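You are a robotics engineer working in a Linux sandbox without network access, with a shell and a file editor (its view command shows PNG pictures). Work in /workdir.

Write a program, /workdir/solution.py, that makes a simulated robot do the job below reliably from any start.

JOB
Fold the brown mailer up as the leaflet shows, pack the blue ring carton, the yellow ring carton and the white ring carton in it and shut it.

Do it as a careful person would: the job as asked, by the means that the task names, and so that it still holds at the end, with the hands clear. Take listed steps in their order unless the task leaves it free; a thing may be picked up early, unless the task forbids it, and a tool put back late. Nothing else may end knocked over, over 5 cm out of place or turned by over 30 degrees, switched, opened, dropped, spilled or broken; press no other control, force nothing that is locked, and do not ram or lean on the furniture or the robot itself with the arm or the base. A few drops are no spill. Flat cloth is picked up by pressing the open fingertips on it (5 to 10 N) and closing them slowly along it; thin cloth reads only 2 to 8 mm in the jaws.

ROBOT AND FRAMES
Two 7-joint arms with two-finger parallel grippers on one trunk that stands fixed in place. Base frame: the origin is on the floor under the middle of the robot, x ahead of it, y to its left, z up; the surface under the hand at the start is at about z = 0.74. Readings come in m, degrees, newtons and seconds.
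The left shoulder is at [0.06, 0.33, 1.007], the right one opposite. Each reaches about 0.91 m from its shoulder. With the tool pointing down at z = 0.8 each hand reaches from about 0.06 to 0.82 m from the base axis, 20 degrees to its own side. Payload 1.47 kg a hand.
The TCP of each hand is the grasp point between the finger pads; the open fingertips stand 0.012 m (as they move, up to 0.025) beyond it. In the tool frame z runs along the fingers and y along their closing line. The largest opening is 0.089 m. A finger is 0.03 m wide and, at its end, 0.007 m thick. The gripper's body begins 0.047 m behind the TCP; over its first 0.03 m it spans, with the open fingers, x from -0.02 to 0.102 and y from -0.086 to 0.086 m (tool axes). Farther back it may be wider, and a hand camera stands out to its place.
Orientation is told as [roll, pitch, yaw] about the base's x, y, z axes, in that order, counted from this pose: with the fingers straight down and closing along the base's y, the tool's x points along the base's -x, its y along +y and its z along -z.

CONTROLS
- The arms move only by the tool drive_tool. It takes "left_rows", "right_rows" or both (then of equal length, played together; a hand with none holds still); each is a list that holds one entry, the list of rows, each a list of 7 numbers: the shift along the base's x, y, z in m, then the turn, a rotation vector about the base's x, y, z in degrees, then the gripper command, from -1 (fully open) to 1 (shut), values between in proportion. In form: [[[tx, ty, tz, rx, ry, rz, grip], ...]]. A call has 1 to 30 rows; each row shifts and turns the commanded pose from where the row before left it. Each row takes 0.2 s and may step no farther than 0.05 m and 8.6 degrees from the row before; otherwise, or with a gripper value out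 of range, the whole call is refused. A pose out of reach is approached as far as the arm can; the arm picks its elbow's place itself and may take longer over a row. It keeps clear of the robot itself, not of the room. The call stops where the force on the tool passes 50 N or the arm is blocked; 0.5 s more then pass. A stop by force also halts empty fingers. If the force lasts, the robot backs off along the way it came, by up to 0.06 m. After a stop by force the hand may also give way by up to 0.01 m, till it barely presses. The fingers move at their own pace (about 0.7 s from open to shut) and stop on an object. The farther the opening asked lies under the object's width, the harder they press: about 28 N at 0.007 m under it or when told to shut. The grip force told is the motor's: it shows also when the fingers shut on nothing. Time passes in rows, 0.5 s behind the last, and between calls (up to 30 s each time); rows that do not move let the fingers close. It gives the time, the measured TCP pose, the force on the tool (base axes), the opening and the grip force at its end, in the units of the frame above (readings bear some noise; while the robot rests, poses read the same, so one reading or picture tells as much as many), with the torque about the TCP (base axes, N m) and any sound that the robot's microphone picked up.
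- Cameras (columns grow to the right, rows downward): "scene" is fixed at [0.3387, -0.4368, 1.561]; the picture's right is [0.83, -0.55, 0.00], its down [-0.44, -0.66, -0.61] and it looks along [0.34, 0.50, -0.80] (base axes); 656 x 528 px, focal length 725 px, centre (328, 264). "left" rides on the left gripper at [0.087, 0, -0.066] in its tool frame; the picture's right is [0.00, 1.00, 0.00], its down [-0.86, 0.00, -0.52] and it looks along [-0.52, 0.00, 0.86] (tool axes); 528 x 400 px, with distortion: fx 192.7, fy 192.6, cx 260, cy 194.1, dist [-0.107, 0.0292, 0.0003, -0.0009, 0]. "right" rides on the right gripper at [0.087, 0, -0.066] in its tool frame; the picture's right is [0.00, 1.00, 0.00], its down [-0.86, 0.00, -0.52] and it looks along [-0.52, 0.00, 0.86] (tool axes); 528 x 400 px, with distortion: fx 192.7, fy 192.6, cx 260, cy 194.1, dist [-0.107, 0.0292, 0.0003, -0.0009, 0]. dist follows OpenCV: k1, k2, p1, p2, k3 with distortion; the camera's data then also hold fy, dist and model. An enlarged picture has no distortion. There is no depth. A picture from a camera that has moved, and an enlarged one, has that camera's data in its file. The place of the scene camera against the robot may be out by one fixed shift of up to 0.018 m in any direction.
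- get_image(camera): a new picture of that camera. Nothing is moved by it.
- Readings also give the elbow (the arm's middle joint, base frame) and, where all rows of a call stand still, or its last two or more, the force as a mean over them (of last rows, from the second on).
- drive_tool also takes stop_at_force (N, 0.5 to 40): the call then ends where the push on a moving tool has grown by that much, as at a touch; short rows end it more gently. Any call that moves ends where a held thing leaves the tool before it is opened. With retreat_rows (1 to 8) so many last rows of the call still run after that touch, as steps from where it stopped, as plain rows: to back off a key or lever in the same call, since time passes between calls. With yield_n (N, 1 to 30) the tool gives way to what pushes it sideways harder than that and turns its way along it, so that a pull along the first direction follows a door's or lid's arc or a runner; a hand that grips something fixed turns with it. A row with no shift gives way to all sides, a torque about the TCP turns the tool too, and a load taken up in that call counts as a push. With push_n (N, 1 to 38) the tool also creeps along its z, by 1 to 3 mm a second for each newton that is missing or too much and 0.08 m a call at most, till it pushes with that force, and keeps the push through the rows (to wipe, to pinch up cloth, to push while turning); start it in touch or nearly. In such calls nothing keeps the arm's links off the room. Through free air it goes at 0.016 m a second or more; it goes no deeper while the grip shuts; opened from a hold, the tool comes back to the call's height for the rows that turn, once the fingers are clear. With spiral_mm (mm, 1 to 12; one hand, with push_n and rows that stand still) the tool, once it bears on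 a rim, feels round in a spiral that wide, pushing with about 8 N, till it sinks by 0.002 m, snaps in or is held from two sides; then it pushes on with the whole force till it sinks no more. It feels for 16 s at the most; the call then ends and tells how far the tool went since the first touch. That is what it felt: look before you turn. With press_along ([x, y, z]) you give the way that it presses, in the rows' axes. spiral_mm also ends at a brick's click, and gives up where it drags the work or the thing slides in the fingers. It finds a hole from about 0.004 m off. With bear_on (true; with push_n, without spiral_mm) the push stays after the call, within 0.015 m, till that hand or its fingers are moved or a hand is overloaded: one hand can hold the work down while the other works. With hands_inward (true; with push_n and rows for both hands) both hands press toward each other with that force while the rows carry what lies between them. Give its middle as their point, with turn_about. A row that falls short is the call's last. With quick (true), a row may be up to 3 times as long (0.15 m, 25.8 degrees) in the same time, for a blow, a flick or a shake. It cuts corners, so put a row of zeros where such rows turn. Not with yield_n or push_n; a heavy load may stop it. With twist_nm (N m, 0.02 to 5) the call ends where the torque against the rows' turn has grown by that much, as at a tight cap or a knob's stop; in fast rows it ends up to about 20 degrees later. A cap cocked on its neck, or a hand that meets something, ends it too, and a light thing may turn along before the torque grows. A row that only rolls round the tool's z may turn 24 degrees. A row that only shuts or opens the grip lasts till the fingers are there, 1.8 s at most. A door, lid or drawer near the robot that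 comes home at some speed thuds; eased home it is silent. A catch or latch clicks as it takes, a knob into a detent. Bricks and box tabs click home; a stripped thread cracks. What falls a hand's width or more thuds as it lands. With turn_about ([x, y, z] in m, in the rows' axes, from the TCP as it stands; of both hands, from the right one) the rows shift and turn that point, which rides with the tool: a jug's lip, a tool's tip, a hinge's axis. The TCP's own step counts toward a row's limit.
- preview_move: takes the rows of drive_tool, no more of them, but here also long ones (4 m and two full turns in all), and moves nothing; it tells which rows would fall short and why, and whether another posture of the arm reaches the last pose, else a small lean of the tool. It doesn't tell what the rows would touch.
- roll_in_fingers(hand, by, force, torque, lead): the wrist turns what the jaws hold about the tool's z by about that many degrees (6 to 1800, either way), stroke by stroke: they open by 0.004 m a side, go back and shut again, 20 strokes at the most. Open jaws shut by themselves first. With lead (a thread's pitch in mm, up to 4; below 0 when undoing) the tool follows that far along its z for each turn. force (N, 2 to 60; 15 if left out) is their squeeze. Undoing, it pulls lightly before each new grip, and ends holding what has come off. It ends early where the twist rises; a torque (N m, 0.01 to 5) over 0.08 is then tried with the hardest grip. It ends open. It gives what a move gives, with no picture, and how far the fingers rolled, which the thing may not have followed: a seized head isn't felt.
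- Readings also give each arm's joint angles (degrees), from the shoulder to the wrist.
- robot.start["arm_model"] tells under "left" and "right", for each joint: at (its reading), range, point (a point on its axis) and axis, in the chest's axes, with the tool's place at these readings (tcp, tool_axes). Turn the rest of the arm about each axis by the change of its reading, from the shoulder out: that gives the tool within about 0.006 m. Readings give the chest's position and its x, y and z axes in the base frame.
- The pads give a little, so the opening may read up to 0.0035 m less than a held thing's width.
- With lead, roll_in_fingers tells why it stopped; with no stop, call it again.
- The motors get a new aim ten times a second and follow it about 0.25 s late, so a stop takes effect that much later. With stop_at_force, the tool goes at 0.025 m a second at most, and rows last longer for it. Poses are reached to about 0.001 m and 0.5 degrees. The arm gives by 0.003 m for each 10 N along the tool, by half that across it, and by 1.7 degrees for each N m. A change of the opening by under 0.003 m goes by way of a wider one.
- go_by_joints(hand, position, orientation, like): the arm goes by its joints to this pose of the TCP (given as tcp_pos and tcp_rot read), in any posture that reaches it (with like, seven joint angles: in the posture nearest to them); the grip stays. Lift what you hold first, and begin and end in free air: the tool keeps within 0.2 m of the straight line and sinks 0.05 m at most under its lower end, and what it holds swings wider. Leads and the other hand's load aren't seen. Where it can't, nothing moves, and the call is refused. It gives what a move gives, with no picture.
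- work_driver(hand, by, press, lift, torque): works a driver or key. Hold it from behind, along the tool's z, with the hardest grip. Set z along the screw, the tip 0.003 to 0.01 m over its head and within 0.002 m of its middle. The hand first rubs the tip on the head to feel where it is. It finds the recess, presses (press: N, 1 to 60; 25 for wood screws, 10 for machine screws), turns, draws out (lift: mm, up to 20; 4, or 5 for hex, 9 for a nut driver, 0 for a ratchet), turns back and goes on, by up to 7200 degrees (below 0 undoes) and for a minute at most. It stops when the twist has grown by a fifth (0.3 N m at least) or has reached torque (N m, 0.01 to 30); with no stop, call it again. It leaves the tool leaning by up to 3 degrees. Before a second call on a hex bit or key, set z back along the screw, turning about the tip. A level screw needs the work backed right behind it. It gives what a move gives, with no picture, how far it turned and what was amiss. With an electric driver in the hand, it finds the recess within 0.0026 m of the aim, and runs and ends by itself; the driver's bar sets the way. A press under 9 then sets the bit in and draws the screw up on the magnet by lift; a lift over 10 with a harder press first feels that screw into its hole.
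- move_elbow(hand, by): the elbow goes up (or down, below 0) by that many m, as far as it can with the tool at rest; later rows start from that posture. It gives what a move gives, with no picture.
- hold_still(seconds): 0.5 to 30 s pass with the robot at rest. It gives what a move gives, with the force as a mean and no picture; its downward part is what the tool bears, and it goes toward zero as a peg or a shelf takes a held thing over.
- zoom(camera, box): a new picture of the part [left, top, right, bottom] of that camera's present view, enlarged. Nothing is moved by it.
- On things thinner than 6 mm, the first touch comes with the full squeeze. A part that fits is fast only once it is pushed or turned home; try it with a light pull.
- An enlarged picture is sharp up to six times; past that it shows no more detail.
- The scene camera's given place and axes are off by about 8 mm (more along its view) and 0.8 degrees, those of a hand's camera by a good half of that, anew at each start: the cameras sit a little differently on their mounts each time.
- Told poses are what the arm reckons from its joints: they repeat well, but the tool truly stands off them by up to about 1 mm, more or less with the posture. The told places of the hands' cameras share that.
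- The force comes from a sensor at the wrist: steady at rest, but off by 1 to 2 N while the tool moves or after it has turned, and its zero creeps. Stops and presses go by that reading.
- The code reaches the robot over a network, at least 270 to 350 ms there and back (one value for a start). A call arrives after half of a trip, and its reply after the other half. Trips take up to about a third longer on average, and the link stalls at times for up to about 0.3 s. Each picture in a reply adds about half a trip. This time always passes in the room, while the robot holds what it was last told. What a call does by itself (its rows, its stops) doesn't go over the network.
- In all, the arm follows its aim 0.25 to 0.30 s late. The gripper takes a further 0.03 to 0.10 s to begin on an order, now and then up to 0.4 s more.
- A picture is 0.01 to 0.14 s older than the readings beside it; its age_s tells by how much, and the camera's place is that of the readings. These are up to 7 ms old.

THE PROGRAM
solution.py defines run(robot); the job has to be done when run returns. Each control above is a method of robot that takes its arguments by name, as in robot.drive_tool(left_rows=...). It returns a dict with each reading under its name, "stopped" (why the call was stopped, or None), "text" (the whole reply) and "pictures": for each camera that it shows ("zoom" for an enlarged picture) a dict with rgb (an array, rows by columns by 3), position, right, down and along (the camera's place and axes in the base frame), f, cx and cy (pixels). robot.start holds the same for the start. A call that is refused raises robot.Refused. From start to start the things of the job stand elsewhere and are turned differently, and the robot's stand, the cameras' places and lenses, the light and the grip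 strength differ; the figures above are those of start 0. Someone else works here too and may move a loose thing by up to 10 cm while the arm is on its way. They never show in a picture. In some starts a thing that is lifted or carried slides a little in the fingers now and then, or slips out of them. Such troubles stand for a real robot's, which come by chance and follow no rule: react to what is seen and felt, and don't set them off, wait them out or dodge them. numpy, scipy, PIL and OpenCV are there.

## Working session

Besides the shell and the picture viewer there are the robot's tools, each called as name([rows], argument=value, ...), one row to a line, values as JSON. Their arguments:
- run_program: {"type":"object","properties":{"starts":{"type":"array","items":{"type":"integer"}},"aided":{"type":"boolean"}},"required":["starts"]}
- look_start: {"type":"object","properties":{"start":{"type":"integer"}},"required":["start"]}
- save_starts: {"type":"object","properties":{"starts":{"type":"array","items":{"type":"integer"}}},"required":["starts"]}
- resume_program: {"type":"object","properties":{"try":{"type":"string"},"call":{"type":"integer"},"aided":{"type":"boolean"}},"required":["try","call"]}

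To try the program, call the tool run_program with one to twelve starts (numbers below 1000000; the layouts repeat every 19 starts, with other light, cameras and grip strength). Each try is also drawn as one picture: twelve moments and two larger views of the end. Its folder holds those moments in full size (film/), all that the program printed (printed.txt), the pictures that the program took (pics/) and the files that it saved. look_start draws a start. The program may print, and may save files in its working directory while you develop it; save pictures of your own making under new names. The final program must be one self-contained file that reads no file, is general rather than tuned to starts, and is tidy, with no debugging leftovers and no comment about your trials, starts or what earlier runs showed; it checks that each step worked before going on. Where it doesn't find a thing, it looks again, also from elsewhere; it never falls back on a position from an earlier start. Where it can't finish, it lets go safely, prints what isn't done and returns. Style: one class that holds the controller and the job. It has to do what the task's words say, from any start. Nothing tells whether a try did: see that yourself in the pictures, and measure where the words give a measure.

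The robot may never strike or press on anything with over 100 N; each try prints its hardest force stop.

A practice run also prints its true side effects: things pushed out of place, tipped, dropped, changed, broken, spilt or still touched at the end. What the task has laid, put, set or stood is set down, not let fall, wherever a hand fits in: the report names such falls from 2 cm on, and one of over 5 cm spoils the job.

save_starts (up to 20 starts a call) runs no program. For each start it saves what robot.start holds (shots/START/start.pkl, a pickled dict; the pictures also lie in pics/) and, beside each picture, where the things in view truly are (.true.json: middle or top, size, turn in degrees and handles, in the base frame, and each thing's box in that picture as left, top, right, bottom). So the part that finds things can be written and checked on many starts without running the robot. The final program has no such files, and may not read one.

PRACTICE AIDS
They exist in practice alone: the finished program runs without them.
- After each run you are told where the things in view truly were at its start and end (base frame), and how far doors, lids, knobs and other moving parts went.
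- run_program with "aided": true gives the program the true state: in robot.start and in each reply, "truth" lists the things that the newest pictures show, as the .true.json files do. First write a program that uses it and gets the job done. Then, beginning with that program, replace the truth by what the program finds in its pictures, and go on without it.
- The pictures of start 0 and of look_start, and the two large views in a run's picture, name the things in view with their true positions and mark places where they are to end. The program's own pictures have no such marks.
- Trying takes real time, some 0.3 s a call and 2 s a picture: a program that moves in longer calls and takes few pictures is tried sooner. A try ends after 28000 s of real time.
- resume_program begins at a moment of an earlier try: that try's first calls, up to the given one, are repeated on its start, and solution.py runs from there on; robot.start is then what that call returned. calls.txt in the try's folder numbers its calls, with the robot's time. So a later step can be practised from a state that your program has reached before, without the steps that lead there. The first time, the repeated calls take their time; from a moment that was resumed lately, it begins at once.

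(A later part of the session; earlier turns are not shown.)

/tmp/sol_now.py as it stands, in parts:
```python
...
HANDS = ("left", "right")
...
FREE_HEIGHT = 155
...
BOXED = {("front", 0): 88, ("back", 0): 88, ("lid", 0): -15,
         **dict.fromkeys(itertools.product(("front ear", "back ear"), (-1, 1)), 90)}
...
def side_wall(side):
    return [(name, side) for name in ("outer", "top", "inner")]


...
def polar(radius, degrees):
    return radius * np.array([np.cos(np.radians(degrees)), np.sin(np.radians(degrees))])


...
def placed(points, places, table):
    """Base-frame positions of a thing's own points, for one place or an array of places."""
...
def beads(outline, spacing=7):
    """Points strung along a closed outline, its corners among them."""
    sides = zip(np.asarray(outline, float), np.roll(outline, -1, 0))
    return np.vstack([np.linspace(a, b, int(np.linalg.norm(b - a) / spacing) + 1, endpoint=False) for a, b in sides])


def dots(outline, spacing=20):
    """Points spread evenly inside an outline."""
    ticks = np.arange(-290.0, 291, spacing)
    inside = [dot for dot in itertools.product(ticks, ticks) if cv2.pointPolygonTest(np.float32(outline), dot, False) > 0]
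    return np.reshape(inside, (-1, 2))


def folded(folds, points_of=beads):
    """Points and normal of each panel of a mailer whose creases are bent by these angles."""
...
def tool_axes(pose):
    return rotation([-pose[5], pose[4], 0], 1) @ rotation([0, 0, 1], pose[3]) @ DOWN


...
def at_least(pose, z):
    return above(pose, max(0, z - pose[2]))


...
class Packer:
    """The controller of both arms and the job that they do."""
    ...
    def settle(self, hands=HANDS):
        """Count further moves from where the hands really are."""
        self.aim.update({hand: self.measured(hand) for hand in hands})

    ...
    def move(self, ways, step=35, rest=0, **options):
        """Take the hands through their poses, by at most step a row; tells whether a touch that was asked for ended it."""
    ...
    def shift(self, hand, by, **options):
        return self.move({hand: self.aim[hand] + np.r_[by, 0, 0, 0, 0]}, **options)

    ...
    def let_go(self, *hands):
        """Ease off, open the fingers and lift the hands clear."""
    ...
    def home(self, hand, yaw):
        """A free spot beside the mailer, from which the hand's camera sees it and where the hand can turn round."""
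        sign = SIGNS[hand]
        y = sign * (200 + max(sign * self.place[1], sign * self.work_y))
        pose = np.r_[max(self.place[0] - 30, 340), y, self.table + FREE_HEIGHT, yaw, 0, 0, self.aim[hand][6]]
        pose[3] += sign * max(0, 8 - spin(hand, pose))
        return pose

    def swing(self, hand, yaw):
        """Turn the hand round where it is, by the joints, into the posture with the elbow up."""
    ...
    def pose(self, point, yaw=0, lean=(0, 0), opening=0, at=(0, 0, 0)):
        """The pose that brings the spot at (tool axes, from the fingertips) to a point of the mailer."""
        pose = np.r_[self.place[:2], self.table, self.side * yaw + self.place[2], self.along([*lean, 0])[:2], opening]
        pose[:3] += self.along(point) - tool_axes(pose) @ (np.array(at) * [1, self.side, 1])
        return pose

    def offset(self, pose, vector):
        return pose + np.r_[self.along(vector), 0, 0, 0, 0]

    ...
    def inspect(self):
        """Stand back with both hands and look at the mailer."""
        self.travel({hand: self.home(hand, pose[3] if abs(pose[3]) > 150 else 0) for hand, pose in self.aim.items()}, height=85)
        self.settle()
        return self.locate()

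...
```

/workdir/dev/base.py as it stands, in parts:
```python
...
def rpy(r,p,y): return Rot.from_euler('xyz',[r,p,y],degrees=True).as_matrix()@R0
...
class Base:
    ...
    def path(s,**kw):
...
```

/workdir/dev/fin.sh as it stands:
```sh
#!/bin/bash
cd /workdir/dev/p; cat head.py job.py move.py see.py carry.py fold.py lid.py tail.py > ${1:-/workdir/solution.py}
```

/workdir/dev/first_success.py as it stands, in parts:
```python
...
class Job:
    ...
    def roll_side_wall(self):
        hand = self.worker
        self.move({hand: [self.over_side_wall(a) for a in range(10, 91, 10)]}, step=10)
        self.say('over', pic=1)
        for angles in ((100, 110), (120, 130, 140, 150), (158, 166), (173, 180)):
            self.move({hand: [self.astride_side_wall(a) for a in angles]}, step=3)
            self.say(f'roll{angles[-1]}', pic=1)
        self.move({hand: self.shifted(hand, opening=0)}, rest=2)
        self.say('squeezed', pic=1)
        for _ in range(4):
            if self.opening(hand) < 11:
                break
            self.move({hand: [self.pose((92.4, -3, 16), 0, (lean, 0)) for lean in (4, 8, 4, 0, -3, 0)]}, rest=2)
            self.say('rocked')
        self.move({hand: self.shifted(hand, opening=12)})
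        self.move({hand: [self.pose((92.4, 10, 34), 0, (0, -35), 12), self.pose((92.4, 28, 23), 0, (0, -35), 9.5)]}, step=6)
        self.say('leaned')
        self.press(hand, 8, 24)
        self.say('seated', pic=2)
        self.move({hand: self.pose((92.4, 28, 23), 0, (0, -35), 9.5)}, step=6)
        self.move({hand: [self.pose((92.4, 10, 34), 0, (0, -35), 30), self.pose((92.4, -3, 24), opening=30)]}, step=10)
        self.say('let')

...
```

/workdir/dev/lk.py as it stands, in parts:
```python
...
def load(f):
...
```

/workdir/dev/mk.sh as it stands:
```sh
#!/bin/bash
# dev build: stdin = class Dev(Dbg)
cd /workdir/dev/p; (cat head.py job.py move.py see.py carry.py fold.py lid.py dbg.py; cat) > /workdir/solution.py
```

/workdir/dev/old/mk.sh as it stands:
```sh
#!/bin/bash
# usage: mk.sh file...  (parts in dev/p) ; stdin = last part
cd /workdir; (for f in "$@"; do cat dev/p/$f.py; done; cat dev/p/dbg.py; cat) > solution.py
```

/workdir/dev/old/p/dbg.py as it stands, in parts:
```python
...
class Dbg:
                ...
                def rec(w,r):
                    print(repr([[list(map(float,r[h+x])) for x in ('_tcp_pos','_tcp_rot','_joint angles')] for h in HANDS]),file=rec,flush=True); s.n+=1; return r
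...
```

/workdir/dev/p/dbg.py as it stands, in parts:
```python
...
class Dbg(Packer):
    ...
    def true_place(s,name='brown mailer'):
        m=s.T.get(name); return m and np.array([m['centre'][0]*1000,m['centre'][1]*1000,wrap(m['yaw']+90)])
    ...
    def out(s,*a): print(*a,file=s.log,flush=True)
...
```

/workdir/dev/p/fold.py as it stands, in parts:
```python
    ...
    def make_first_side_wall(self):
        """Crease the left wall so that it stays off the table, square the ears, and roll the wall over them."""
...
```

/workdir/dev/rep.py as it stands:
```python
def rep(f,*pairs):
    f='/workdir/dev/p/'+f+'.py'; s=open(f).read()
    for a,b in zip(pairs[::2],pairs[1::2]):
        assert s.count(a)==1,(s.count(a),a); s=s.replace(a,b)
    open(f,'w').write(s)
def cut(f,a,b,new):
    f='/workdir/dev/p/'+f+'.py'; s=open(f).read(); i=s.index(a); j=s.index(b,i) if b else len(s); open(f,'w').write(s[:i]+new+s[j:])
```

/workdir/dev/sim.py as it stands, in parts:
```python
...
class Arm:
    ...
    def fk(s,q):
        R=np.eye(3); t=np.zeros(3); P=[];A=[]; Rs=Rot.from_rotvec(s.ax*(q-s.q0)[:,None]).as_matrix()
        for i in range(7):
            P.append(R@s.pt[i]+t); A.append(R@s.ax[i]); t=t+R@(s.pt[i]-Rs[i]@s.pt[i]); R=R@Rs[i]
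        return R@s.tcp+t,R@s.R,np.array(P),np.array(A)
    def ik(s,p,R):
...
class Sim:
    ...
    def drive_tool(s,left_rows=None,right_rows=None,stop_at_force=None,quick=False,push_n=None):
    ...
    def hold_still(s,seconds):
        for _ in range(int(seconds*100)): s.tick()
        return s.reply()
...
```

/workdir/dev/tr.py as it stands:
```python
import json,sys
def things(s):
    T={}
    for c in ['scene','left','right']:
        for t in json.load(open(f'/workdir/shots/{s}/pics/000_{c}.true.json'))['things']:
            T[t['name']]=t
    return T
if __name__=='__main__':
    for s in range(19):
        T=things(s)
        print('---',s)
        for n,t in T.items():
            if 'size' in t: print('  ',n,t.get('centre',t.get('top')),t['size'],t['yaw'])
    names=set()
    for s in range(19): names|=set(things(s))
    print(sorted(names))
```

```bash
cd /workdir/dev; cat > hull.py <<'E'
from sim import *
import pickle,itertools
from scipy.spatial import ConvexHull
r=Sim(9); o=r.drive_tool(right_rows=[[[0,0,0,0,0,0,1]]*8]); m,d=r.m,r.d
R=rpy(*o['right_tcp_rot']); tip=np.array(o['right_tcp_pos'])+R[:,2]*.0243; Hs={}
for g in range(m.ngeom):
    n=m.geom(g).name
    if not n.startswith('right'): continue
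    if m.geom_type[g]==7: i=m.geom_dataid[g]; v=m.mesh_vert[m.mesh_vertadr[i]:m.mesh_vertadr[i]+m.mesh_vertnum[i]]
    elif m.geom_type[g]==6: v=np.array(list(itertools.product((-1,1),repeat=3)))*m.geom_size[g]
    else: v=np.array([[m.geom_size[g][0]*np.cos(a),m.geom_size[g][0]*np.sin(a),z*m.geom_size[g][1]] for a in np.arange(0,6.2,.3) for z in(-1,1)])
    v=((v@d.geom_xmat[g].reshape(3,3).T+d.geom_xpos[g])-tip)@R*1000; Hs[n[5:]]=ConvexHull(v).equations
    if n[5]!='m': print(n,v.min(0).round(),v.max(0).round())
pickle.dump(Hs,open('hull.pkl','wb'))
E
python hull.py; cat > clr2.py <<'E'
import sys,pickle; sys.path.insert(0,'/tmp')
from sol_now import *
Hs=pickle.load(open('hull.pkl','rb'))
P=Packer.__new__(Packer); P.place=np.array([500.,0,0]); P.table=740.; P.side=1
def mk(ax,lx,ay,ly=(0,-27),radius=36):
    def f(angle):
        x,y=polar(radius,angle)+polar(1.5,angle-90)
        return P.pose((92.6+x,59-y+6.5*np.cos(np.radians(angle)),27),-270,(np.interp(angle,ax,lx),np.interp(angle,ay,ly)),at=(-15,0,-2))
    return f
def dist(pose,pts):
    L=(pts-pose[:3])@tool_axes(pose)
    return min(((L@E[:,:3].T+E[:,3]).max(1).min(),n[:3]) for n,E in Hs.items())
A=np.linspace(0,174,12)
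print(' '*10,' '.join(f'{a:6.0f}' for a in A))
for name,f in dict(old=mk((30,120),(28,5),(50,140)),b=mk((85,145),(28,5),(40,110)),d=mk((75,135),(28,5),(50,140)),h=mk((60,125),(28,5),(35,125)),i=mk((55,125),(31,5),(40,125))).items():
    for B in (80,90):
        pts=placed(folded({('back',0):B,('lid',0):-12,('wing',1):9},lambda o:np.vstack([beads(o,2),dots(o,5)]))[('wing',1)][0],P.place,740)
        print(f'{name:4s} B={B:3d}',' '.join('%3.0f%3s'%dist(f(a),pts) for a in A))
    print('  shoulder',' '.join('%6.0f'%-(f(a)[4:6]@polar(1,38)) for a in A))
E
python clr2.py
```

```text
rightbody [ -38.  -49. -174.] [ 38.  49. -73.]
rightwrist [ -39.  -39. -234.] [  39.   39. -174.]
rightbox [ -58.  -18. -147.] [ -32.   18. -107.]
rightcam [  76.  -15. -124.] [112.  15. -89.]
rightstalk [  32.   -6. -154.] [  88.    6. -109.]
rightpknuck [ -14.    5. -101.] [ 14.  26. -45.]
rightpplate [-16.   0. -41.] [16.  7.  0.]
rightprib [ -9.   6. -46.] [ 9. 14. -9.]
rightplink [ -9.   7. -65.] [  9.  31. -41.]
rightpouter [  -7.   24. -115.] [  7.  51. -56.]
                0     16     32     47     63     79     95    111    127    142    158    174
old  B= 80   8box  14box  20box  12bod   6bod   6mou  12mou  16mou  20mou  21mou  18mou  13mou
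old  B= 90   8box   7box   4box   9box  -2bod  -2bod   1mou   6mou  10mou  11mou   7mou   1mou
  shoulder     17     17     17     14     15     16     18     19     21     24     24     24
b    B= 80   8box  14box  20box  19bod  18bod  16mou  18mou  23mou  21mou  21mou  18mou  13mou
b    B= 90   8box   7box   4box  14box  11bod   9bod   7mou  12mou  11mou  10mou   7mou   1mou
  shoulder     17     17     17     20     24     29     32     32     29     25     24     24
d    B= 80   8box  14box  20box  17bod  16bod  12bod  11mou  15mou  18mou  21mou  18mou  13mou
d    B= 90   8box   7box   4box   9box   9bod   4bod   1mou   5mou   9mou  11mou   7mou   1mou
  shoulder     17     17     17     17     20     23     23     23     23     24     24     24
h    B= 80   8box  14box  20box  19bod  17bod  11mou  16mou  20mou  23mou  21mou  18mou  13mou
h    B= 90   8box   7box   4box  15box  10bod   3bod   5mou   9mou  13mou  11mou   7mou   1mou
  shoulder     17     17     17     20     23     24     24     24     24     24     24     24
i    B= 80  12box  15box  21box  21bod  17bod  11mou  15mou  19mou  23mou  21mou  18mou  13mou
i    B= 90  12box  11box   8box  14box  11bod   2bod   4mou   9mou  13mou  11mou   7mou   1mou
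  shoulder     19     19     19     21     23     23     24     24     24     24     24     24
```

```bash
cd /workdir/dev; python - <<'E'
s=open('clr2.py').read(); exec(s[:s.index("A=np.lin")])
A=np.linspace(0,174,12)[:9]
print(' '*10,'  start  mid  ',' '.join(f'{a:6.0f}' for a in A))
for name,f in dict(old=mk((30,120),(28,5),(50,140)),j=mk((40,130),(34,5),(40,130)),k=mk((45,128),(35,5),(45,128))).items():
    for B in (76,83,90):
        pts=placed(folded({('back',0):B,('lid',0):-12,('wing',1):9},lambda o:np.vstack([beads(o,2),dots(o,5)]))[('wing',1)][0],P.place,740)
        print(f'{name:4s} B={B:3d}',' '.join('%3.0f%3s'%dist(p,pts) for p in [P.offset(f(0),(-3,38,0)),P.offset(f(0),(-1.5,19,0))]+[f(a) for a in A]))
    print('  shoulder',' '*13,' '.join('%6.0f'%-(f(a)[4:6]@polar(1,38)) for a in A),'finger z',round((f(0)[:3]+tool_axes(f(0))@[16,0,0])[2]-740),'cam z',round((f(0)[:3]+tool_axes(f(0))@[112,0,-89])[2]-740))
E
```

```text
             start  mid        0     16     32     47     63     79     95    111    127
old  B= 76   6box   6box  14box  20box  20bod  15bod  10bod  10mou  16mou  21mou  24mou
old  B= 83   5box   6box   8box   9box  15box  10bod   3bod   5mou   8mou  13mou  17mou
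old  B= 90  16box   7box   8box   7box   4box   9box  -2bod  -2bod   1mou   6mou  10mou
  shoulder                   17     17     17     14     15     16     18     19     21 finger z 11 cam z 44
j    B= 76  14box  15box  16box  22box  28box  24bod  18bod  13mou  18mou  23mou  26mou
j    B= 83  14box  15box  16box  15box  17box  21bod  14bod  10mou  11mou  15mou  20mou
j    B= 90  19box  15box  16box  15box  12box  13box   9bod   1bod   3mou   7mou  12mou
  shoulder                   21     21     21     21     22     22     23     24     24 finger z 8 cam z 28
k    B= 76  15box  16box  17box  23box  28box  26bod  19bod  12mou  18mou  23mou  27mou
k    B= 83  15box  16box  17box  17box  17box  24box  15bod  10bod  11mou  15mou  20mou
k    B= 90  19box  16box  18box  17box  14box  12box  10bod   1bod   3mou   7mou  12mou
  shoulder                   22     22     22     22     22     23     23     24     24 finger z 8 cam z 25
```

```bash
cd /workdir/dev; python - <<'E'
from rep import rep
rep('fold','''        lean = (np.interp(angle, (85, 145), (28, 5)), np.interp(angle, (40, 110), (0, -27))) if end > 0 else (5, 0)''',
 '''        lean = [np.interp(angle, (40, 130), span) for span in ((34, 5), (0, -27))] if end > 0 else (5, 0)''')
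rep('move','''    def travel(self, goals, height=FREE_HEIGHT):''','''    def right_wrist(self, hand):
        """A wrist that has flipped over gets in the other arm's way; turn it back high above the table."""
        if self.reading[hand + "_joint angles"][5] < -15:
            pose = self.aim[hand]
            self.move({hand: at_least(pose, self.table + 320)})
            self.swing(hand, pose[3])
            self.move({hand: pose}, rest=1)

    def travel(self, goals, height=FREE_HEIGHT):'''.replace('right_wrist','unflip'))
rep('see','''height=85)
        self.settle()''','''height=85)
        for hand in HANDS:
            self.unflip(hand)
        self.settle()''')
E
cat > m310.py <<'E'
class Dev(Dbg):
    CHEAT=True
    def J(s): s.out({k:v for k,v in s.reading.items() if 'joint' in k})
    def main(s):
        s.reading=s.robot.hold_still(seconds=0.5)
        s.aim['left'][6]=0; s.aim['right'][6]=7; s.aim['right'][3]=-270
        s.settle()
        for c in ('left','right','scene'): s.robot.get_image(camera=c)
        s.place=s.true_place(); s.edge=441.; s.work_y=66; s.side=-1
        s.folds={**BOXED,('front',0):75,('back',0):70}; s.firm=side_wall(1)
        s.let_go('right'); s.travel({'right':s.home('right',s.aim['right'][3])}); s.let_go('left'); s.J()
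        s.inspect(); s.J()
        s.make_first_side_wall(); s.J()
E
./mk.sh < m310.py; python - <<'E'
import glob,pickle,numpy as np
v=[]
for r in sorted(glob.glob('../runs/05[25]_start*')):
    for l in open(r+'/rec.txt'):
        for p,o,q in eval(l):
            if abs(p[2]-.915)<.012 and abs(o[0])+abs(o[1])<2: v.append(q[4:6])
v=np.array(v); print(len(v),v.min(0),v.max(0))
E
```

```text
4619 [-44.5  51.4] [20.1 81.8]
```

resume_program(try="060_start310", call=225, aided=true)

```text
start 310: the program ran to its end; ended at 501 s after 9 calls; force stops 0; side effects: mailer left front ear is still touched; mailer left back ear is still touched; mailer left side is still touched; picture: runs/062_start310/film.png
truly, at the start (base frame, m): brown mailer middle [0.59, 0.048, 0.741], turned 55.0 degrees; blue ring carton middle [0.7, 0.361, 0.754], turned -113.0 degrees; brown mailer inside top [0.586, 0.05, 0.743], turned 55.0 degrees; yellow ring carton middle [0.53, 0.318, 0.754], turned 27.0 degrees; white ring carton middle [0.583, -0.233, 0.754], turned -174.0 degrees; brown mailer left inner wall middle [0.485, -0.104, 0.741], turned to 0.0 degrees (shut 90.0, open 0.0); brown mailer left wall top middle [0.502, -0.079, 0.741], turned to 0.0 degrees (shut 90.0, open 0.0); brown mailer left outer wall middle [0.52, -0.054, 0.741], turned to -0.0 degrees (shut 90.0, open 0.0); brown mailer left back ear middle [0.454, -0.002, 0.741], turned to 0.0 degrees (shut 90.0, open 0.0); brown mailer right lid wing middle [0.509, 0.23, 0.741], turned to 0.0 degrees (shut 90.0, open 0.0); brown mailer left front ear middle [0.592, -0.097, 0.741], turned to -0.0 degrees (shut 90.0, open 0.0); brown mailer left lid wing middle [0.391, 0.058, 0.741],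 turned to 0.0 degrees (shut 90.0, open 0.0); steel flask middle [0.665, 0.505, 0.807], turned -90.0 degrees; brown mailer tuck flap middle [0.385, 0.189, 0.741], turned to -0.0 degrees (shut 90.0, open 0.0); brown mailer right back ear middle [0.588, 0.192, 0.741], turned to 0.0 degrees (shut 90.0, open 0.0); brown mailer lid middle [0.451, 0.143, 0.741], turned to -0.0 degrees (shut 90.0, open 0.0)
truly, at the end (base frame, m): brown mailer middle [0.525, 0.066, 0.742], turned -88.0 degrees; blue ring carton middle [0.499, 0.422, 0.754], turned 180.0 degrees; brown mailer inside top [0.529, 0.066, 0.743], turned -88.0 degrees; white ring carton middle [0.5, -0.317, 0.754], turned 180.0 degrees; brown mailer left back ear middle [0.553, 0.159, 0.767], turned to 90.2 degrees (shut 90.0, open 0.0); brown mailer left outer wall middle [0.52, 0.186, 0.754], turned to 26.0 degrees (shut 90.0, open 0.0); brown mailer left front ear middle [0.49, 0.157, 0.767], turned to 90.2 degrees (shut 90.0, open 0.0); brown mailer left wall top middle [0.519, 0.214, 0.767], turned to 1.3 degrees (shut 90.0, open 0.0); brown mailer lid middle [0.593, 0.068, 0.851], turned to -13.7 degrees (shut 90.0, open 0.0); brown mailer left inner wall middle [0.518, 0.241, 0.782], turned to 1.3 degrees (shut 90.0, open 0.0); brown mailer left lid wing middle [0.589, 0.173, 0.852], turned to 0.0 degrees (shut 90.0, open 0.0); brown mailer back wall middle [0.581, 0.068, 0.769], turned to 91.3 degrees (shut 90.0, open 0.0); brown mailer tuck flap middle [0.61, 0.069, 0.929], turned to 0.0 degrees (shut 90.0, open 0.0); brown mailer front wall middle [0.468, 0.064, 0.769], turned to 91.6 degrees (shut 90.0, open 0.0); brown mailer right lid wing middle [0.594, -0.036, 0.853], turned to 8.7 degrees (shut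 90.0, open 0.0); brown mailer right front ear middle [0.497, -0.031, 0.767], turned to 83.6 degrees (shut 90.0, open 0.0)
truly, parts that move: brown mailer left inner wall turns from 90 (shut) to 0 (open) degrees: 0 at the start, 0 to 1.3 on the way, 1.3 at the end; brown mailer left wall top turns from 90 (shut) to 0 (open) degrees: 0 at the start, 0 to 1.3 on the way, 1.3 at the end; brown mailer left outer wall turns from 90 (shut) to 0 (open) degrees: -0 at the start, -0 to 26 on the way, 26 at the end; brown mailer left back ear turns from 90 (shut) to 0 (open) degrees: 0 at the start, 0 to 90.8 on the way, 90.2 at the end; brown mailer right lid wing turns from 90 (shut) to 0 (open) degrees: 0 at the start, 0 to 8.7 on the way, 8.7 at the end; brown mailer left front ear turns from 90 (shut) to 0 (open) degrees: -0 at the start, -0 to 91 on the way, 90.2 at the end; brown mailer left lid wing turns from 90 (shut) to 0 (open) degrees: 0 at the start, 0 to 0 on the way, 0 at the end; brown mailer tuck flap turns from 90 (shut) to 0 (open) degrees: -0 at the start, -0 to -0 on the way, 0 at the end
```

```bash
cd /workdir; grep -v "^  fit" runs/062_start310/log.txt | head -22 | cut -c1-190; echo ...; tail -8 runs/062_start310/log.txt | cut -c1-260
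```

```text
6 let_go+2 t496 R(10 -2 6)f(0 0 0)w8.0 M(0 1 2)1/0 F=92 B=92 lid=-11 Lfe=91 Lbe=91 Lo=26 Lt=1 Li=1 Rfe=84 Rbe=80 Rw=9 b(499 422 754 270 0) w(500 -317 754 270 0)  <in row 1 (right hand): the 
6 let_go+2 t496 R(10 -2 6)f(0 0 0)w8.0 
7 let_go+5 t498 R(10 -2 7)f(1 -1 0)w29.6 M(0 4 2)2/0 lid=-14 Lfe=90 
8 let_go+7 t499 R(11 -3 86)f(1 1 1)w30.0 M(1 2 1)1/0 
9 travel+8 t501 R(13 -4 108)f(0 0 -1)w30.0 M(0 2 1)1/0 
EXC [('main', 1404), ('travel', 521), ('move', 1346), ('move', 444)] RuntimeError('right hand out of reach, approached as far as the arm can')
9 END t501 L(-92 2 6)f(0 1 1)w3.2 R(13 -4 108)f(0 0 -1)w30.0 
FOLDS {'F': 92, 'B': 91, 'lid': -14, 'tuck': 0, 'Lfe': 90, 'Lbe': 90, 'Lo': 26, 'Lt': 1, 'Li': 1, 'Rfe': 84, 'Rbe': 80, 'Ro': 0, 'Rw': 9}
...
6 let_go+2 t496 R(10 -2 6)f(0 0 0)w8.0 M(0 1 2)1/0 F=92 B=92 lid=-11 Lfe=91 Lbe=91 Lo=26 Lt=1 Li=1 Rfe=84 Rbe=80 Rw=9 b(499 422 754 270 0) w(500 -317 754 270 0)  <in row 1 (right hand): the held thing left the tool; the commanded pose is now the>
6 let_go+2 t496 R(10 -2 6)f(0 0 0)w8.0 
7 let_go+5 t498 R(10 -2 7)f(1 -1 0)w29.6 M(0 4 2)2/0 lid=-14 Lfe=90 
8 let_go+7 t499 R(11 -3 86)f(1 1 1)w30.0 M(1 2 1)1/0 
9 travel+8 t501 R(13 -4 108)f(0 0 -1)w30.0 M(0 2 1)1/0 
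EXC [('main', 1404), ('travel', 521), ('move', 1346), ('move', 444)] RuntimeError('right hand out of reach, approached as far as the arm can')
9 END t501 L(-92 2 6)f(0 1 1)w3.2 R(13 -4 108)f(0 0 -1)w30.0 
FOLDS {'F': 92, 'B': 91, 'lid': -14, 'tuck': 0, 'Lfe': 90, 'Lbe': 90, 'Lo': 26, 'Lt': 1, 'Li': 1, 'Rfe': 84, 'Rbe': 80, 'Ro': 0, 'Rw': 9}
```

```bash
cd /workdir/dev; sed -i "s/s.travel({'right':s.home('right',s.aim\['right'\]\[3\])});/s.shift('right',(0,-100,0));/" m310.py; sed -i 's/\["_joint angles"\]/X/; s/_joint angles"\]\[5\] < -15/_joint angles"][5] < 0/' p/move.py; grep -n "def unflip" -A8 p/move.py; ./mk.sh < m310.py
```

```text
113:    def unflip(self, hand):
114-        """A wrist that has flipped over gets in the other arm's way; turn it back high above the table."""
115-        if self.reading[hand + "_joint angles"][5] < 0:
116-            pose = self.aim[hand]
117-            self.move({hand: at_least(pose, self.table + 320)})
118-            self.swing(hand, pose[3])
119-            self.move({hand: pose}, rest=1)
120-
121-    def travel(self, goals, height=FREE_HEIGHT):
```

resume_program(try="060_start310", call=225, aided=true)

```text
start 310: the program ran to its end; ended at 508 s after 14 calls; force stops 0; side effects: none; picture: runs/063_start310/film.png
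truly, at the start (base frame, m): brown mailer middle [0.59, 0.048, 0.741], turned 55.0 degrees; blue ring carton middle [0.7, 0.361, 0.754], turned -113.0 degrees; brown mailer inside top [0.586, 0.05, 0.743], turned 55.0 degrees; yellow ring carton middle [0.53, 0.318, 0.754], turned 27.0 degrees; white ring carton middle [0.583, -0.233, 0.754], turned -174.0 degrees; brown mailer left inner wall middle [0.485, -0.104, 0.741], turned to 0.0 degrees (shut 90.0, open 0.0); brown mailer left wall top middle [0.502, -0.079, 0.741], turned to 0.0 degrees (shut 90.0, open 0.0); brown mailer left outer wall middle [0.52, -0.054, 0.741], turned to -0.0 degrees (shut 90.0, open 0.0); brown mailer left back ear middle [0.454, -0.002, 0.741], turned to 0.0 degrees (shut 90.0, open 0.0); brown mailer right lid wing middle [0.509, 0.23, 0.741], turned to 0.0 degrees (shut 90.0, open 0.0); brown mailer left front ear middle [0.592, -0.097, 0.741], turned to -0.0 degrees (shut 90.0, open 0.0); brown mailer left lid wing middle [0.391, 0.058, 0.741], turned to 0.0 degrees (shut 90.0, open 0.0); steel flask middle [0.665, 0.505, 0.807], turned -90.0 degrees; brown mailer tuck flap middle [0.385, 0.189, 0.741], turned to -0.0 degrees (shut 90.0, open 0.0); brown mailer right back ear middle [0.588, 0.192, 0.741], turned to 0.0 degrees (shut 90.0, open 0.0); brown mailer lid middle [0.451, 0.143, 0.741], turned to -0.0 degrees (shut 90.0, open 0.0)
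truly, at the end (base frame, m): brown mailer middle [0.524, 0.074, 0.741], turned -87.0 degrees; blue ring carton middle [0.499, 0.422, 0.754], turned 180.0 degrees; brown mailer inside top [0.528, 0.075, 0.743], turned -87.0 degrees; yellow ring carton middle [0.498, 0.518, 0.754], turned 0.0 degrees; white ring carton middle [0.5, -0.317, 0.754], turned 180.0 degrees; brown mailer left inner wall middle [0.516, 0.247, 0.786], turned to 1.2 degrees (shut 90.0, open 0.0); brown mailer left wall top middle [0.517, 0.221, 0.77], turned to 1.2 degrees (shut 90.0, open 0.0); brown mailer left lid wing middle [0.616, 0.184, 0.846], turned to 0.0 degrees (shut 90.0, open 0.0); brown mailer left front ear middle [0.478, 0.167, 0.774], turned to 84.9 degrees (shut 90.0, open 0.0); brown mailer left outer wall middle [0.519, 0.194, 0.755], turned to 29.6 degrees (shut 90.0, open 0.0); brown mailer left back ear middle [0.559, 0.173, 0.773], turned to 80.5 degrees (shut 90.0, open 0.0); brown mailer lid middle [0.62, 0.079, 0.845], turned to -13.0 degrees (shut 90.0, open 0.0); brown mailer tuck flap middle [0.656, 0.081, 0.916], turned to 0.0 degrees (shut 90.0, open 0.0); brown mailer front wall middle [0.459, 0.071, 0.767], turned to 72.3 degrees (shut 90.0, open 0.0); brown mailer back wall middle [0.588, 0.078, 0.768], turned to 76.1 degrees (shut 90.0, open 0.0); brown mailer right lid wing middle [0.623, -0.025, 0.847], turned to 8.7 degrees (shut 90.0, open 0.0)
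truly, parts that move: brown mailer left inner wall turns from 90 (shut) to 0 (open) degrees: 0 at the start, 0 to 1.3 on the way, 1.2 at the end; brown mailer left wall top turns from 90 (shut) to 0 (open) degrees: 0 at the start, 0 to 1.3 on the way, 1.2 at the end; brown mailer left outer wall turns from 90 (shut) to 0 (open) degrees: -0 at the start, -0 to 29.6 on the way, 29.6 at the end; brown mailer left back ear turns from 90 (shut) to 0 (open) degrees: 0 at the start, 0 to 90.8 on the way, 80.5 at the end; brown mailer right lid wing turns from 90 (shut) to 0 (open) degrees: 0 at the start, 0 to 8.7 on the way, 8.7 at the end; brown mailer left front ear turns from 90 (shut) to 0 (open) degrees: -0 at the start, -0 to 91 on the way, 84.9 at the end; brown mailer left lid wing turns from 90 (shut) to 0 (open) degrees: 0 at the start, 0 to 0 on the way, 0 at the end; brown mailer tuck flap turns from 90 (shut) to 0 (open) degrees: -0 at the start, -0 to -0 on the way, 0 at the end
```

```bash
cd /workdir; grep -v "^  fit" runs/063_start310/log.txt | sed -n 5,22p | cut -c1-170; echo ...; tail -7 runs/063_start310/log.txt | cut -c1-220
```

```text
9 shift+1 t500 R(111 -4 86)f(0 1 0)w30.0 
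10 let_go+2 t502 L(-92 2 6)f(0 0 0)w3.2 M(0 1 2)1/0 
11 let_go+5 t503 L(-92 2 7)f(0 0 1)w30.0 M(-11 2 1)1/0 F=74 B=81 Lfe=87 Lbe=87 Lo=28 
12 let_go+7 t504 L(-92 2 85)f(0 0 0)w30.0 M(-8 1 1)2/0 Lfe=85 Lbe=80 Lo=30 
{'left_joint angles': [-22.9, 18.7, 45.3, 120.5, -18.3, 47.4, -144.3], 'right_joint angles': [4.5, 52.5, 43.7, 70.0, 153.6, -62.3, -48.3], "left joints allow a turn about
13 inspect+2:travel t506 L(-200 -27 155)f(0 0 0)w30.0 R(200 -33 155)f(0 0 0)w30.0 
14 unflip+4 t508 R(200 -33 305)f(0 0 0)w30.0 F=72 B=76 
EXC [('main', 1405), ('inspect', 648), ('unflip', 509), ('move', 1346), ('move', 444)] RuntimeError('right hand out of reach, approached as far as the arm can')
14 END t508 L(-200 -26 155)f(0 0 0)w30.0 R(200 -33 305)f(0 0 0)w30.0 
FOLDS {'F': 72, 'B': 76, 'lid': -13, 'tuck': 0, 'Lfe': 85, 'Lbe': 80, 'Lo': 30, 'Lt': 1, 'Li': 1, 'Rfe': 84, 'Rbe': 80, 'Ro': 0, 'Rt': 0, 'Ri': 0, 'Rw': 9}
...
12 let_go+7 t504 L(-92 2 85)f(0 0 0)w30.0 M(-8 1 1)2/0 Lfe=85 Lbe=80 Lo=30 
{'left_joint angles': [-22.9, 18.7, 45.3, 120.5, -18.3, 47.4, -144.3], 'right_joint angles': [4.5, 52.5, 43.7, 70.0, 153.6, -62.3, -48.3], "left joints allow a turn about the tool's z of": [60.0, -330.0]}
13 inspect+2:travel t506 L(-200 -27 155)f(0 0 0)w30.0 R(200 -33 155)f(0 0 0)w30.0 
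14 unflip+4 t508 R(200 -33 305)f(0 0 0)w30.0 F=72 B=76 
EXC [('main', 1405), ('inspect', 648), ('unflip', 509), ('move', 1346), ('move', 444)] RuntimeError('right hand out of reach, approached as far as the arm can')
14 END t508 L(-200 -26 155)f(0 0 0)w30.0 R(200 -33 305)f(0 0 0)w30.0 
FOLDS {'F': 72, 'B': 76, 'lid': -13, 'tuck': 0, 'Lfe': 85, 'Lbe': 80, 'Lo': 30, 'Lt': 1, 'Li': 1, 'Rfe': 84, 'Rbe': 80, 'Ro': 0, 'Rt': 0, 'Ri': 0, 'Rw': 9}
```

```bash
cd /workdir/dev; python - <<'E'
from sim import *
r=Sim(9); a=r.arm['right']
for P in ((.49,-.134,.74+.275),(.44,-.23,.74+.275)):
    a.q=np.radians([4.5,52.5,43.7,70,153.6,-62.3,-48.3]); R=rpy(0,0,90); p0=a.fk(a.q)[0]
    for t in np.linspace(0,1,20): e=a.ik(p0+(np.array(P)-p0)*t,R)
    q1=a.q.copy(); b=np.degrees(np.arctan2(P[1]+.33,P[0]-.06)); a.q=np.radians([b,0,0,130,0,50,90+b]); e2=a.ik(np.array(P),R); q2=a.q.copy()
    print(np.degrees(q1).round(),np.degrees(q2).round(),round(e,4),round(e2,4))
    for t in np.linspace(0,1,7):
        p,B,_,_=a.fk(q1+(q2-q1)*t); print('  ',((p-P)*1000).round(),B[:,2].round(2))
E
```

```text
[  7.  34.  33.  66. 162. -84. -53.] [ 25.  -1.   0. 110.  -0.  71. 115.] 0.0001 0.0
   [-0.  0. -0.] [ 0.  0. -1.]
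   [140. -37.  28.] [ 0.59 -0.13 -0.79]
   [235. -13. 128.] [ 0.91  0.05 -0.41]
   [244.  74. 198.] [ 0.88  0.42 -0.24]
   [182. 149. 173.] [ 0.61  0.66 -0.44]
   [ 91. 130.  78.] [ 0.28  0.51 -0.81]
   [-0. -0. -0.] [ 0.  0. -1.]
[-14.  16.  36.  93. 171. -75. -66.] [ 15. -16.   0. 126.  -0.  71. 105.] 0.0 0.0
   [-0.  0. -0.] [ 0. -0. -1.]
   [127. -70.  24.] [ 0.54 -0.23 -0.81]
   [223. -63. 114.] [ 0.88 -0.1  -0.46]
   [247.  20. 175.] [ 0.91  0.26 -0.32]
   [198. 101. 153.] [ 0.68  0.53 -0.5 ]
   [104. 102.  69.] [ 0.33  0.44 -0.84]
   [-0. -0. -0.] [ 0.  0. -1.]
```

```bash
cd /workdir/dev; sed -i 's/at_least(pose, self.table + 320)/at_least(pose, self.table + 250)/' p/move.py; ./mk.sh < m310.py
```

```text
(no output)
```

resume_program(try="060_start310", call=225, aided=true)

```text
start 310: the program ran to its end; ended at 496 s after 6 calls; force stops 0; side effects: mailer left front ear is still touched; mailer left back ear is still touched; mailer left side is still touched; picture: runs/064_start310/film.png
truly, at the start (base frame, m): brown mailer middle [0.59, 0.048, 0.741], turned 55.0 degrees; blue ring carton middle [0.7, 0.361, 0.754], turned -113.0 degrees; brown mailer inside top [0.586, 0.05, 0.743], turned 55.0 degrees; yellow ring carton middle [0.53, 0.318, 0.754], turned 27.0 degrees; white ring carton middle [0.583, -0.233, 0.754], turned -174.0 degrees; brown mailer left inner wall middle [0.485, -0.104, 0.741], turned to 0.0 degrees (shut 90.0, open 0.0); brown mailer left wall top middle [0.502, -0.079, 0.741], turned to 0.0 degrees (shut 90.0, open 0.0); brown mailer left outer wall middle [0.52, -0.054, 0.741], turned to -0.0 degrees (shut 90.0, open 0.0); brown mailer left back ear middle [0.454, -0.002, 0.741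], turned to 0.0 degrees (shut 90.0, open 0.0); brown mailer right lid wing middle [0.509, 0.23, 0.741], turned to 0.0 degrees (shut 90.0, open 0.0); brown mailer left front ear middle [0.592, -0.097, 0.741], turned to -0.0 degrees (shut 90.0, open 0.0); brown mailer left lid wing middle [0.391, 0.058, 0.741], turned to 0.0 degrees (shut 90.0, open 0.0); steel flask middle [0.665, 0.505, 0.807], turned -90.0 degrees; brown mailer tuck flap middle [0.385, 0.189, 0.741], turned to -0.0 degrees (shut 90.0, open 0.0); brown mailer right back ear middle [0.588, 0.192, 0.741], turned to 0.0 degrees (shut 90.0, open 0.0); brown mailer lid middle [0.451, 0.143, 0.741], turned to -0.0 degrees (shut 90.0, open 0.0)
truly, at the end (base frame, m): brown mailer middle [0.524, 0.066, 0.742], turned -88.0 degrees; blue ring carton middle [0.499, 0.422, 0.754], turned 180.0 degrees; brown mailer inside top [0.528, 0.066, 0.743], turned -88.0 degrees; white ring carton middle [0.5, -0.317, 0.754], turned 180.0 degrees; brown mailer left back ear middle [0.552, 0.159, 0.767], turned to 90.8 degrees (shut 90.0, open 0.0); brown mailer left outer wall middle [0.52, 0.187, 0.754], turned to 25.7 degrees (shut 90.0, open 0.0); brown mailer left front ear middle [0.49, 0.157, 0.767], turned to 90.9 degrees (shut 90.0, open 0.0); brown mailer front wall middle [0.467, 0.065, 0.769], turned to 92.2 degrees (shut 90.0, open 0.0); brown mailer left wall top middle [0.519, 0.215, 0.767], turned to 1.3 degrees (shut 90.0, open 0.0); brown mailer back wall middle [0.58, 0.068, 0.769], turned to 92.0 degrees (shut 90.0, open 0.0); brown mailer left inner wall middle [0.518, 0.241, 0.781], turned to 1.3 degrees (shut 90.0, open 0.0); brown mailer right front ear middle [0.495, -0.03, 0.767], turned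 to 83.6 degrees (shut 90.0, open 0.0); brown mailer right back ear middle [0.558, -0.029, 0.767], turned to 80.2 degrees (shut 90.0, open 0.0); brown mailer lid middle [0.588, 0.068, 0.852], turned to -11.4 degrees (shut 90.0, open 0.0); brown mailer right outer wall middle [0.528, -0.057, 0.742], turned to 0.2 degrees (shut 90.0, open 0.0); brown mailer right lid wing middle [0.589, -0.036, 0.853], turned to 8.7 degrees (shut 90.0, open 0.0)
truly, parts that move: brown mailer left inner wall turns from 90 (shut) to 0 (open) degrees: 0 at the start, 0 to 1.3 on the way, 1.3 at the end; brown mailer left wall top turns from 90 (shut) to 0 (open) degrees: 0 at the start, 0 to 1.3 on the way, 1.3 at the end; brown mailer left outer wall turns from 90 (shut) to 0 (open) degrees: -0 at the start, -0 to 25.7 on the way, 25.7 at the end; brown mailer left back ear turns from 90 (shut) to 0 (open) degrees: 0 at the start, 0 to 90.8 on the way, 90.8 at the end; brown mailer right lid wing turns from 90 (shut) to 0 (open) degrees: 0 at the start, 0 to 8.7 on the way, 8.7 at the end; brown mailer left front ear turns from 90 (shut) to 0 (open) degrees: -0 at the start, -0 to 91 on the way, 90.9 at the end; brown mailer left lid wing turns from 90 (shut) to 0 (open) degrees: 0 at the start, 0 to 0 on the way, 0 at the end; brown mailer tuck flap turns from 90 (shut) to 0 (open) degrees: -0 at the start, -0 to -0 on the way, -0 at the end
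```

```bash
cd /workdir; grep -v "^  fit" runs/064_start310/log.txt | sed -n 10,15p | cut -c1-330; echo ...; tail -5 runs/064_start310/log.txt | cut -c1-220; cd dev; ./fin.sh
```

```text
...
6 let_go+2 t496 R(10 -1 7)f(0 0 0)w8.0 M(0 1 2)1/0 F=92 B=92 lid=-11 Lfe=91 Lbe=91 Lo=26 Lt=1 Li=1 Rfe=84 Rbe=80 Rw=9 b(499 422 754 270 0) w(500 -317 754 270 0)  <in row 1 (right hand): the held thing left the tool; the 
6 let_go+2 t496 R(10 -1 7)f(0 0 0)w8.0 
EXC [('main', 1404), ('let_go', 479), ('move', 1346), ('move', 445), ('move', 1346), ('move', 444)] RuntimeError('stopped in row 1 (left hand): the arm was blocked (arm near the other arm); the commanded pose is now the 
6 END t496 L(-92 2 5)f(0 0 0)w3.2 R(10 -1 7)f(0 0 0)w8.0 
FOLDS {'F': 92, 'B': 92, 'lid': -11, 'Lfe': 91, 'Lbe': 91, 'Lo': 26, 'Lt': 1, 'Li': 1, 'Rfe': 84, 'Rbe': 80, 'Ro': 0, 'Rw': 9}
```

```bash
cd /workdir/dev; python - <<'E'
s=open('m310.py').read()
s=s.replace("        s.let_go('right');","""        for _ in range(4):
            try: s.shift('right',(0,-15,3),step=5); break
            except RuntimeError: s.settle()
        s.let_go('right');""")
open('m310.py','w').write(s)
E
./mk.sh < m310.py
```

```text
(no output)
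```

resume_program(try="060_start310", call=225, aided=true)

```text
start 310: the program ran to its end; ended at 660 s after 86 calls; force stops 0; side effects: none; picture: runs/065_start310/film.png
truly, at the start (base frame, m): brown mailer middle [0.59, 0.048, 0.741], turned 55.0 degrees; blue ring carton middle [0.7, 0.361, 0.754], turned -113.0 degrees; brown mailer inside top [0.586, 0.05, 0.743], turned 55.0 degrees; yellow ring carton middle [0.53, 0.318, 0.754], turned 27.0 degrees; white ring carton middle [0.583, -0.233, 0.754], turned -174.0 degrees; brown mailer left inner wall middle [0.485, -0.104, 0.741], turned to 0.0 degrees (shut 90.0, open 0.0); brown mailer left wall top middle [0.502, -0.079, 0.741], turned to 0.0 degrees (shut 90.0, open 0.0); brown mailer left outer wall middle [0.52, -0.054, 0.741], turned to -0.0 degrees (shut 90.0, open 0.0); brown mailer left back ear middle [0.454, -0.002, 0.741], turned to 0.0 degrees (shut 90.0, open 0.0); brown mailer right lid wing middle [0.509, 0.23, 0.741], turned to 0.0 degrees (shut 90.0, open 0.0); brown mailer left front ear middle [0.592, -0.097, 0.741], turned to -0.0 degrees (shut 90.0, open 0.0); brown mailer left lid wing middle [0.391, 0.058, 0.741], turned to 0.0 degrees (shut 90.0, open 0.0); steel flask middle [0.665, 0.505, 0.807], turned -90.0 degrees; brown mailer tuck flap middle [0.385, 0.189, 0.741], turned to -0.0 degrees (shut 90.0, open 0.0); brown mailer right back ear middle [0.588, 0.192, 0.741], turned to 0.0 degrees (shut 90.0, open 0.0); brown mailer lid middle [0.451, 0.143, 0.741], turned to -0.0 degrees (shut 90.0, open 0.0)
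truly, at the end (base frame, m): brown mailer middle [0.528, 0.072, 0.741], turned -87.0 degrees; blue ring carton middle [0.499, 0.422, 0.754], turned 180.0 degrees; brown mailer inside top [0.532, 0.072, 0.743], turned -87.0 degrees; yellow ring carton middle [0.498, 0.518, 0.754], turned 0.0 degrees; white ring carton middle [0.5, -0.317, 0.754], turned 180.0 degrees; brown mailer left lid wing middle [0.596, 0.18, 0.852], turned to 0.0 degrees (shut 90.0, open 0.0); brown mailer left wall top middle [0.523, 0.165, 0.796], turned to 90.9 degrees (shut 90.0, open 0.0); brown mailer right lid wing middle [0.605, -0.028, 0.852], turned to 8.5 degrees (shut 90.0, open 0.0); brown mailer right inner wall middle [0.538, -0.112, 0.742], turned to -0.0 degrees (shut 90.0, open 0.0); brown mailer left outer wall middle [0.523, 0.168, 0.769], turned to 89.5 degrees (shut 90.0, open 0.0); brown mailer right front ear middle [0.5, -0.025, 0.769], turned to 83.8 degrees (shut 90.0, open 0.0); brown mailer left inner wall middle [0.523, 0.161, 0.769], turned to 88.4 degrees (shut 90.0, open 0.0); brown mailer right wall top middle [0.536, -0.082, 0.742], turned to 0.0 degrees (shut 90.0, open 0.0); brown mailer left back ear middle [0.556, 0.166, 0.769], turned to 89.5 degrees (shut 90.0, open 0.0); brown mailer right outer wall middle [0.535, -0.051, 0.742], turned to 0.0 degrees (shut 90.0, open 0.0); brown mailer right back ear middle [0.567, -0.023, 0.769], turned to 80.6 degrees (shut 90.0, open 0.0)
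truly, parts that move: brown mailer left inner wall turns from 90 (shut) to 0 (open) degrees: 0 at the start, 0 to 107.4 on the way, 88.4 at the end; brown mailer left wall top turns from 90 (shut) to 0 (open) degrees: 0 at the start, -0.2 to 92 on the way, 90.9 at the end; brown mailer left outer wall turns from 90 (shut) to 0 (open) degrees: -0 at the start, -0 to 90.4 on the way, 89.5 at the end; brown mailer left back ear turns from 90 (shut) to 0 (open) degrees: 0 at the start, 0 to 91.7 on the way, 89.5 at the end; brown mailer right lid wing turns from 90 (shut) to 0 (open) degrees: 0 at the start, 0 to 8.7 on the way, 8.5 at the end; brown mailer left front ear turns from 90 (shut) to 0 (open) degrees: -0 at the start, -0 to 91.8 on the way, 89.5 at the end; brown mailer left lid wing turns from 90 (shut) to 0 (open) degrees: 0 at the start, 0 to 0 on the way, 0 at the end; brown mailer tuck flap turns from 90 (shut) to 0 (open) degrees: -0 at the start, -0 to -0 on the way, 0 at the end
```

```bash
cd /workdir; grep -v "^  fit" runs/065_start310/log.txt | grep -A3 "unflip+4" | cut -c1-330; echo ...; tail -5 runs/065_start310/log.txt | cut -c1-220; cd dev; ./fin.sh
```

```text
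15 unflip+4 t511 R(199 -34 250)f(0 1 0)w30.0 F=72 B=76 
17 unflip+6 t517 R(200 -34 155)f(0 0 0)w30.0 
  CHEAT place
{'left_joint angles': [-37.6, -4.1, 45.4, 128.3, 3.5, 54.5, -174.4], 'right_joint angles': [-3.0, 4.5, 27.9, 120.3, -2.6, 55.8, 113.9], "right joints allow a turn about the tool's z of": [60.0, -290.0]}
...
  fold ('outer', -1) 85 true 89.5
  fold ('inner', -1) 90 true 88.4
{'left_joint angles': [-45.9, -4.9, 52.6, 128.6, 4.6, 54.3, -175.7], 'right_joint angles': [13.7, 4.3, 10.9, 120.2, -1.1, 55.5, -154.7], "left joints allow a turn about the tool's z of": [0.0, -360.0], "right joints allo
86 END t659 L(-202 -23 154)f(0 -1 0)w30.0 R(204 -47 154)f(0 0 0)w30.0 M(1 -1 1)-0/0 
FOLDS {'F': 89, 'B': 89, 'lid': -13, 'tuck': 0, 'Lfe': 90, 'Lbe': 90, 'Lo': 90, 'Lt': 91, 'Li': 88, 'Lw': 0, 'Rfe': 84, 'Rbe': 81, 'Ro': 0, 'Rt': 0, 'Ri': 0, 'Rw': 8}
```

```bash
cd /workdir/dev; ./fin.sh; cp ../solution.py old/final_c.py; diff old/final_a.py ../solution.py; md5sum ../solution.py
```

```text
504a505,512
>     def unflip(self, hand):
>         """A wrist that has flipped over gets in the other arm's way; turn it back high above the table."""
>         if self.reading[hand + "_joint angles"][5] < 0:
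>             pose = self.aim[hand]
>             self.move({hand: at_least(pose, self.table + 250)})
>             self.swing(hand, pose[3])
>             self.move({hand: pose}, rest=1)
> 
638a647,648
>         for hand in HANDS:
>             self.unflip(hand)
1011c1021
<         """Behind the back (end 1) or front (end -1) ear, which is bent by this angle."""
---
>         """Behind the back (end 1) or front (end -1) ear, which is bent by this angle, leaning clear of the lid's wing."""
1013c1023
<         lean = (np.interp(angle, (30, 120), (28, 5)), np.interp(angle, (50, 140), (0, -27))) if end > 0 else (5, 0)
---
>         lean = [np.interp(angle, (40, 130), span) for span in ((34, 5), (0, -27))] if end > 0 else (5, 0)
a97c7bfce8d5ad04e8a16e7ff08416e6  ../solution.py
```

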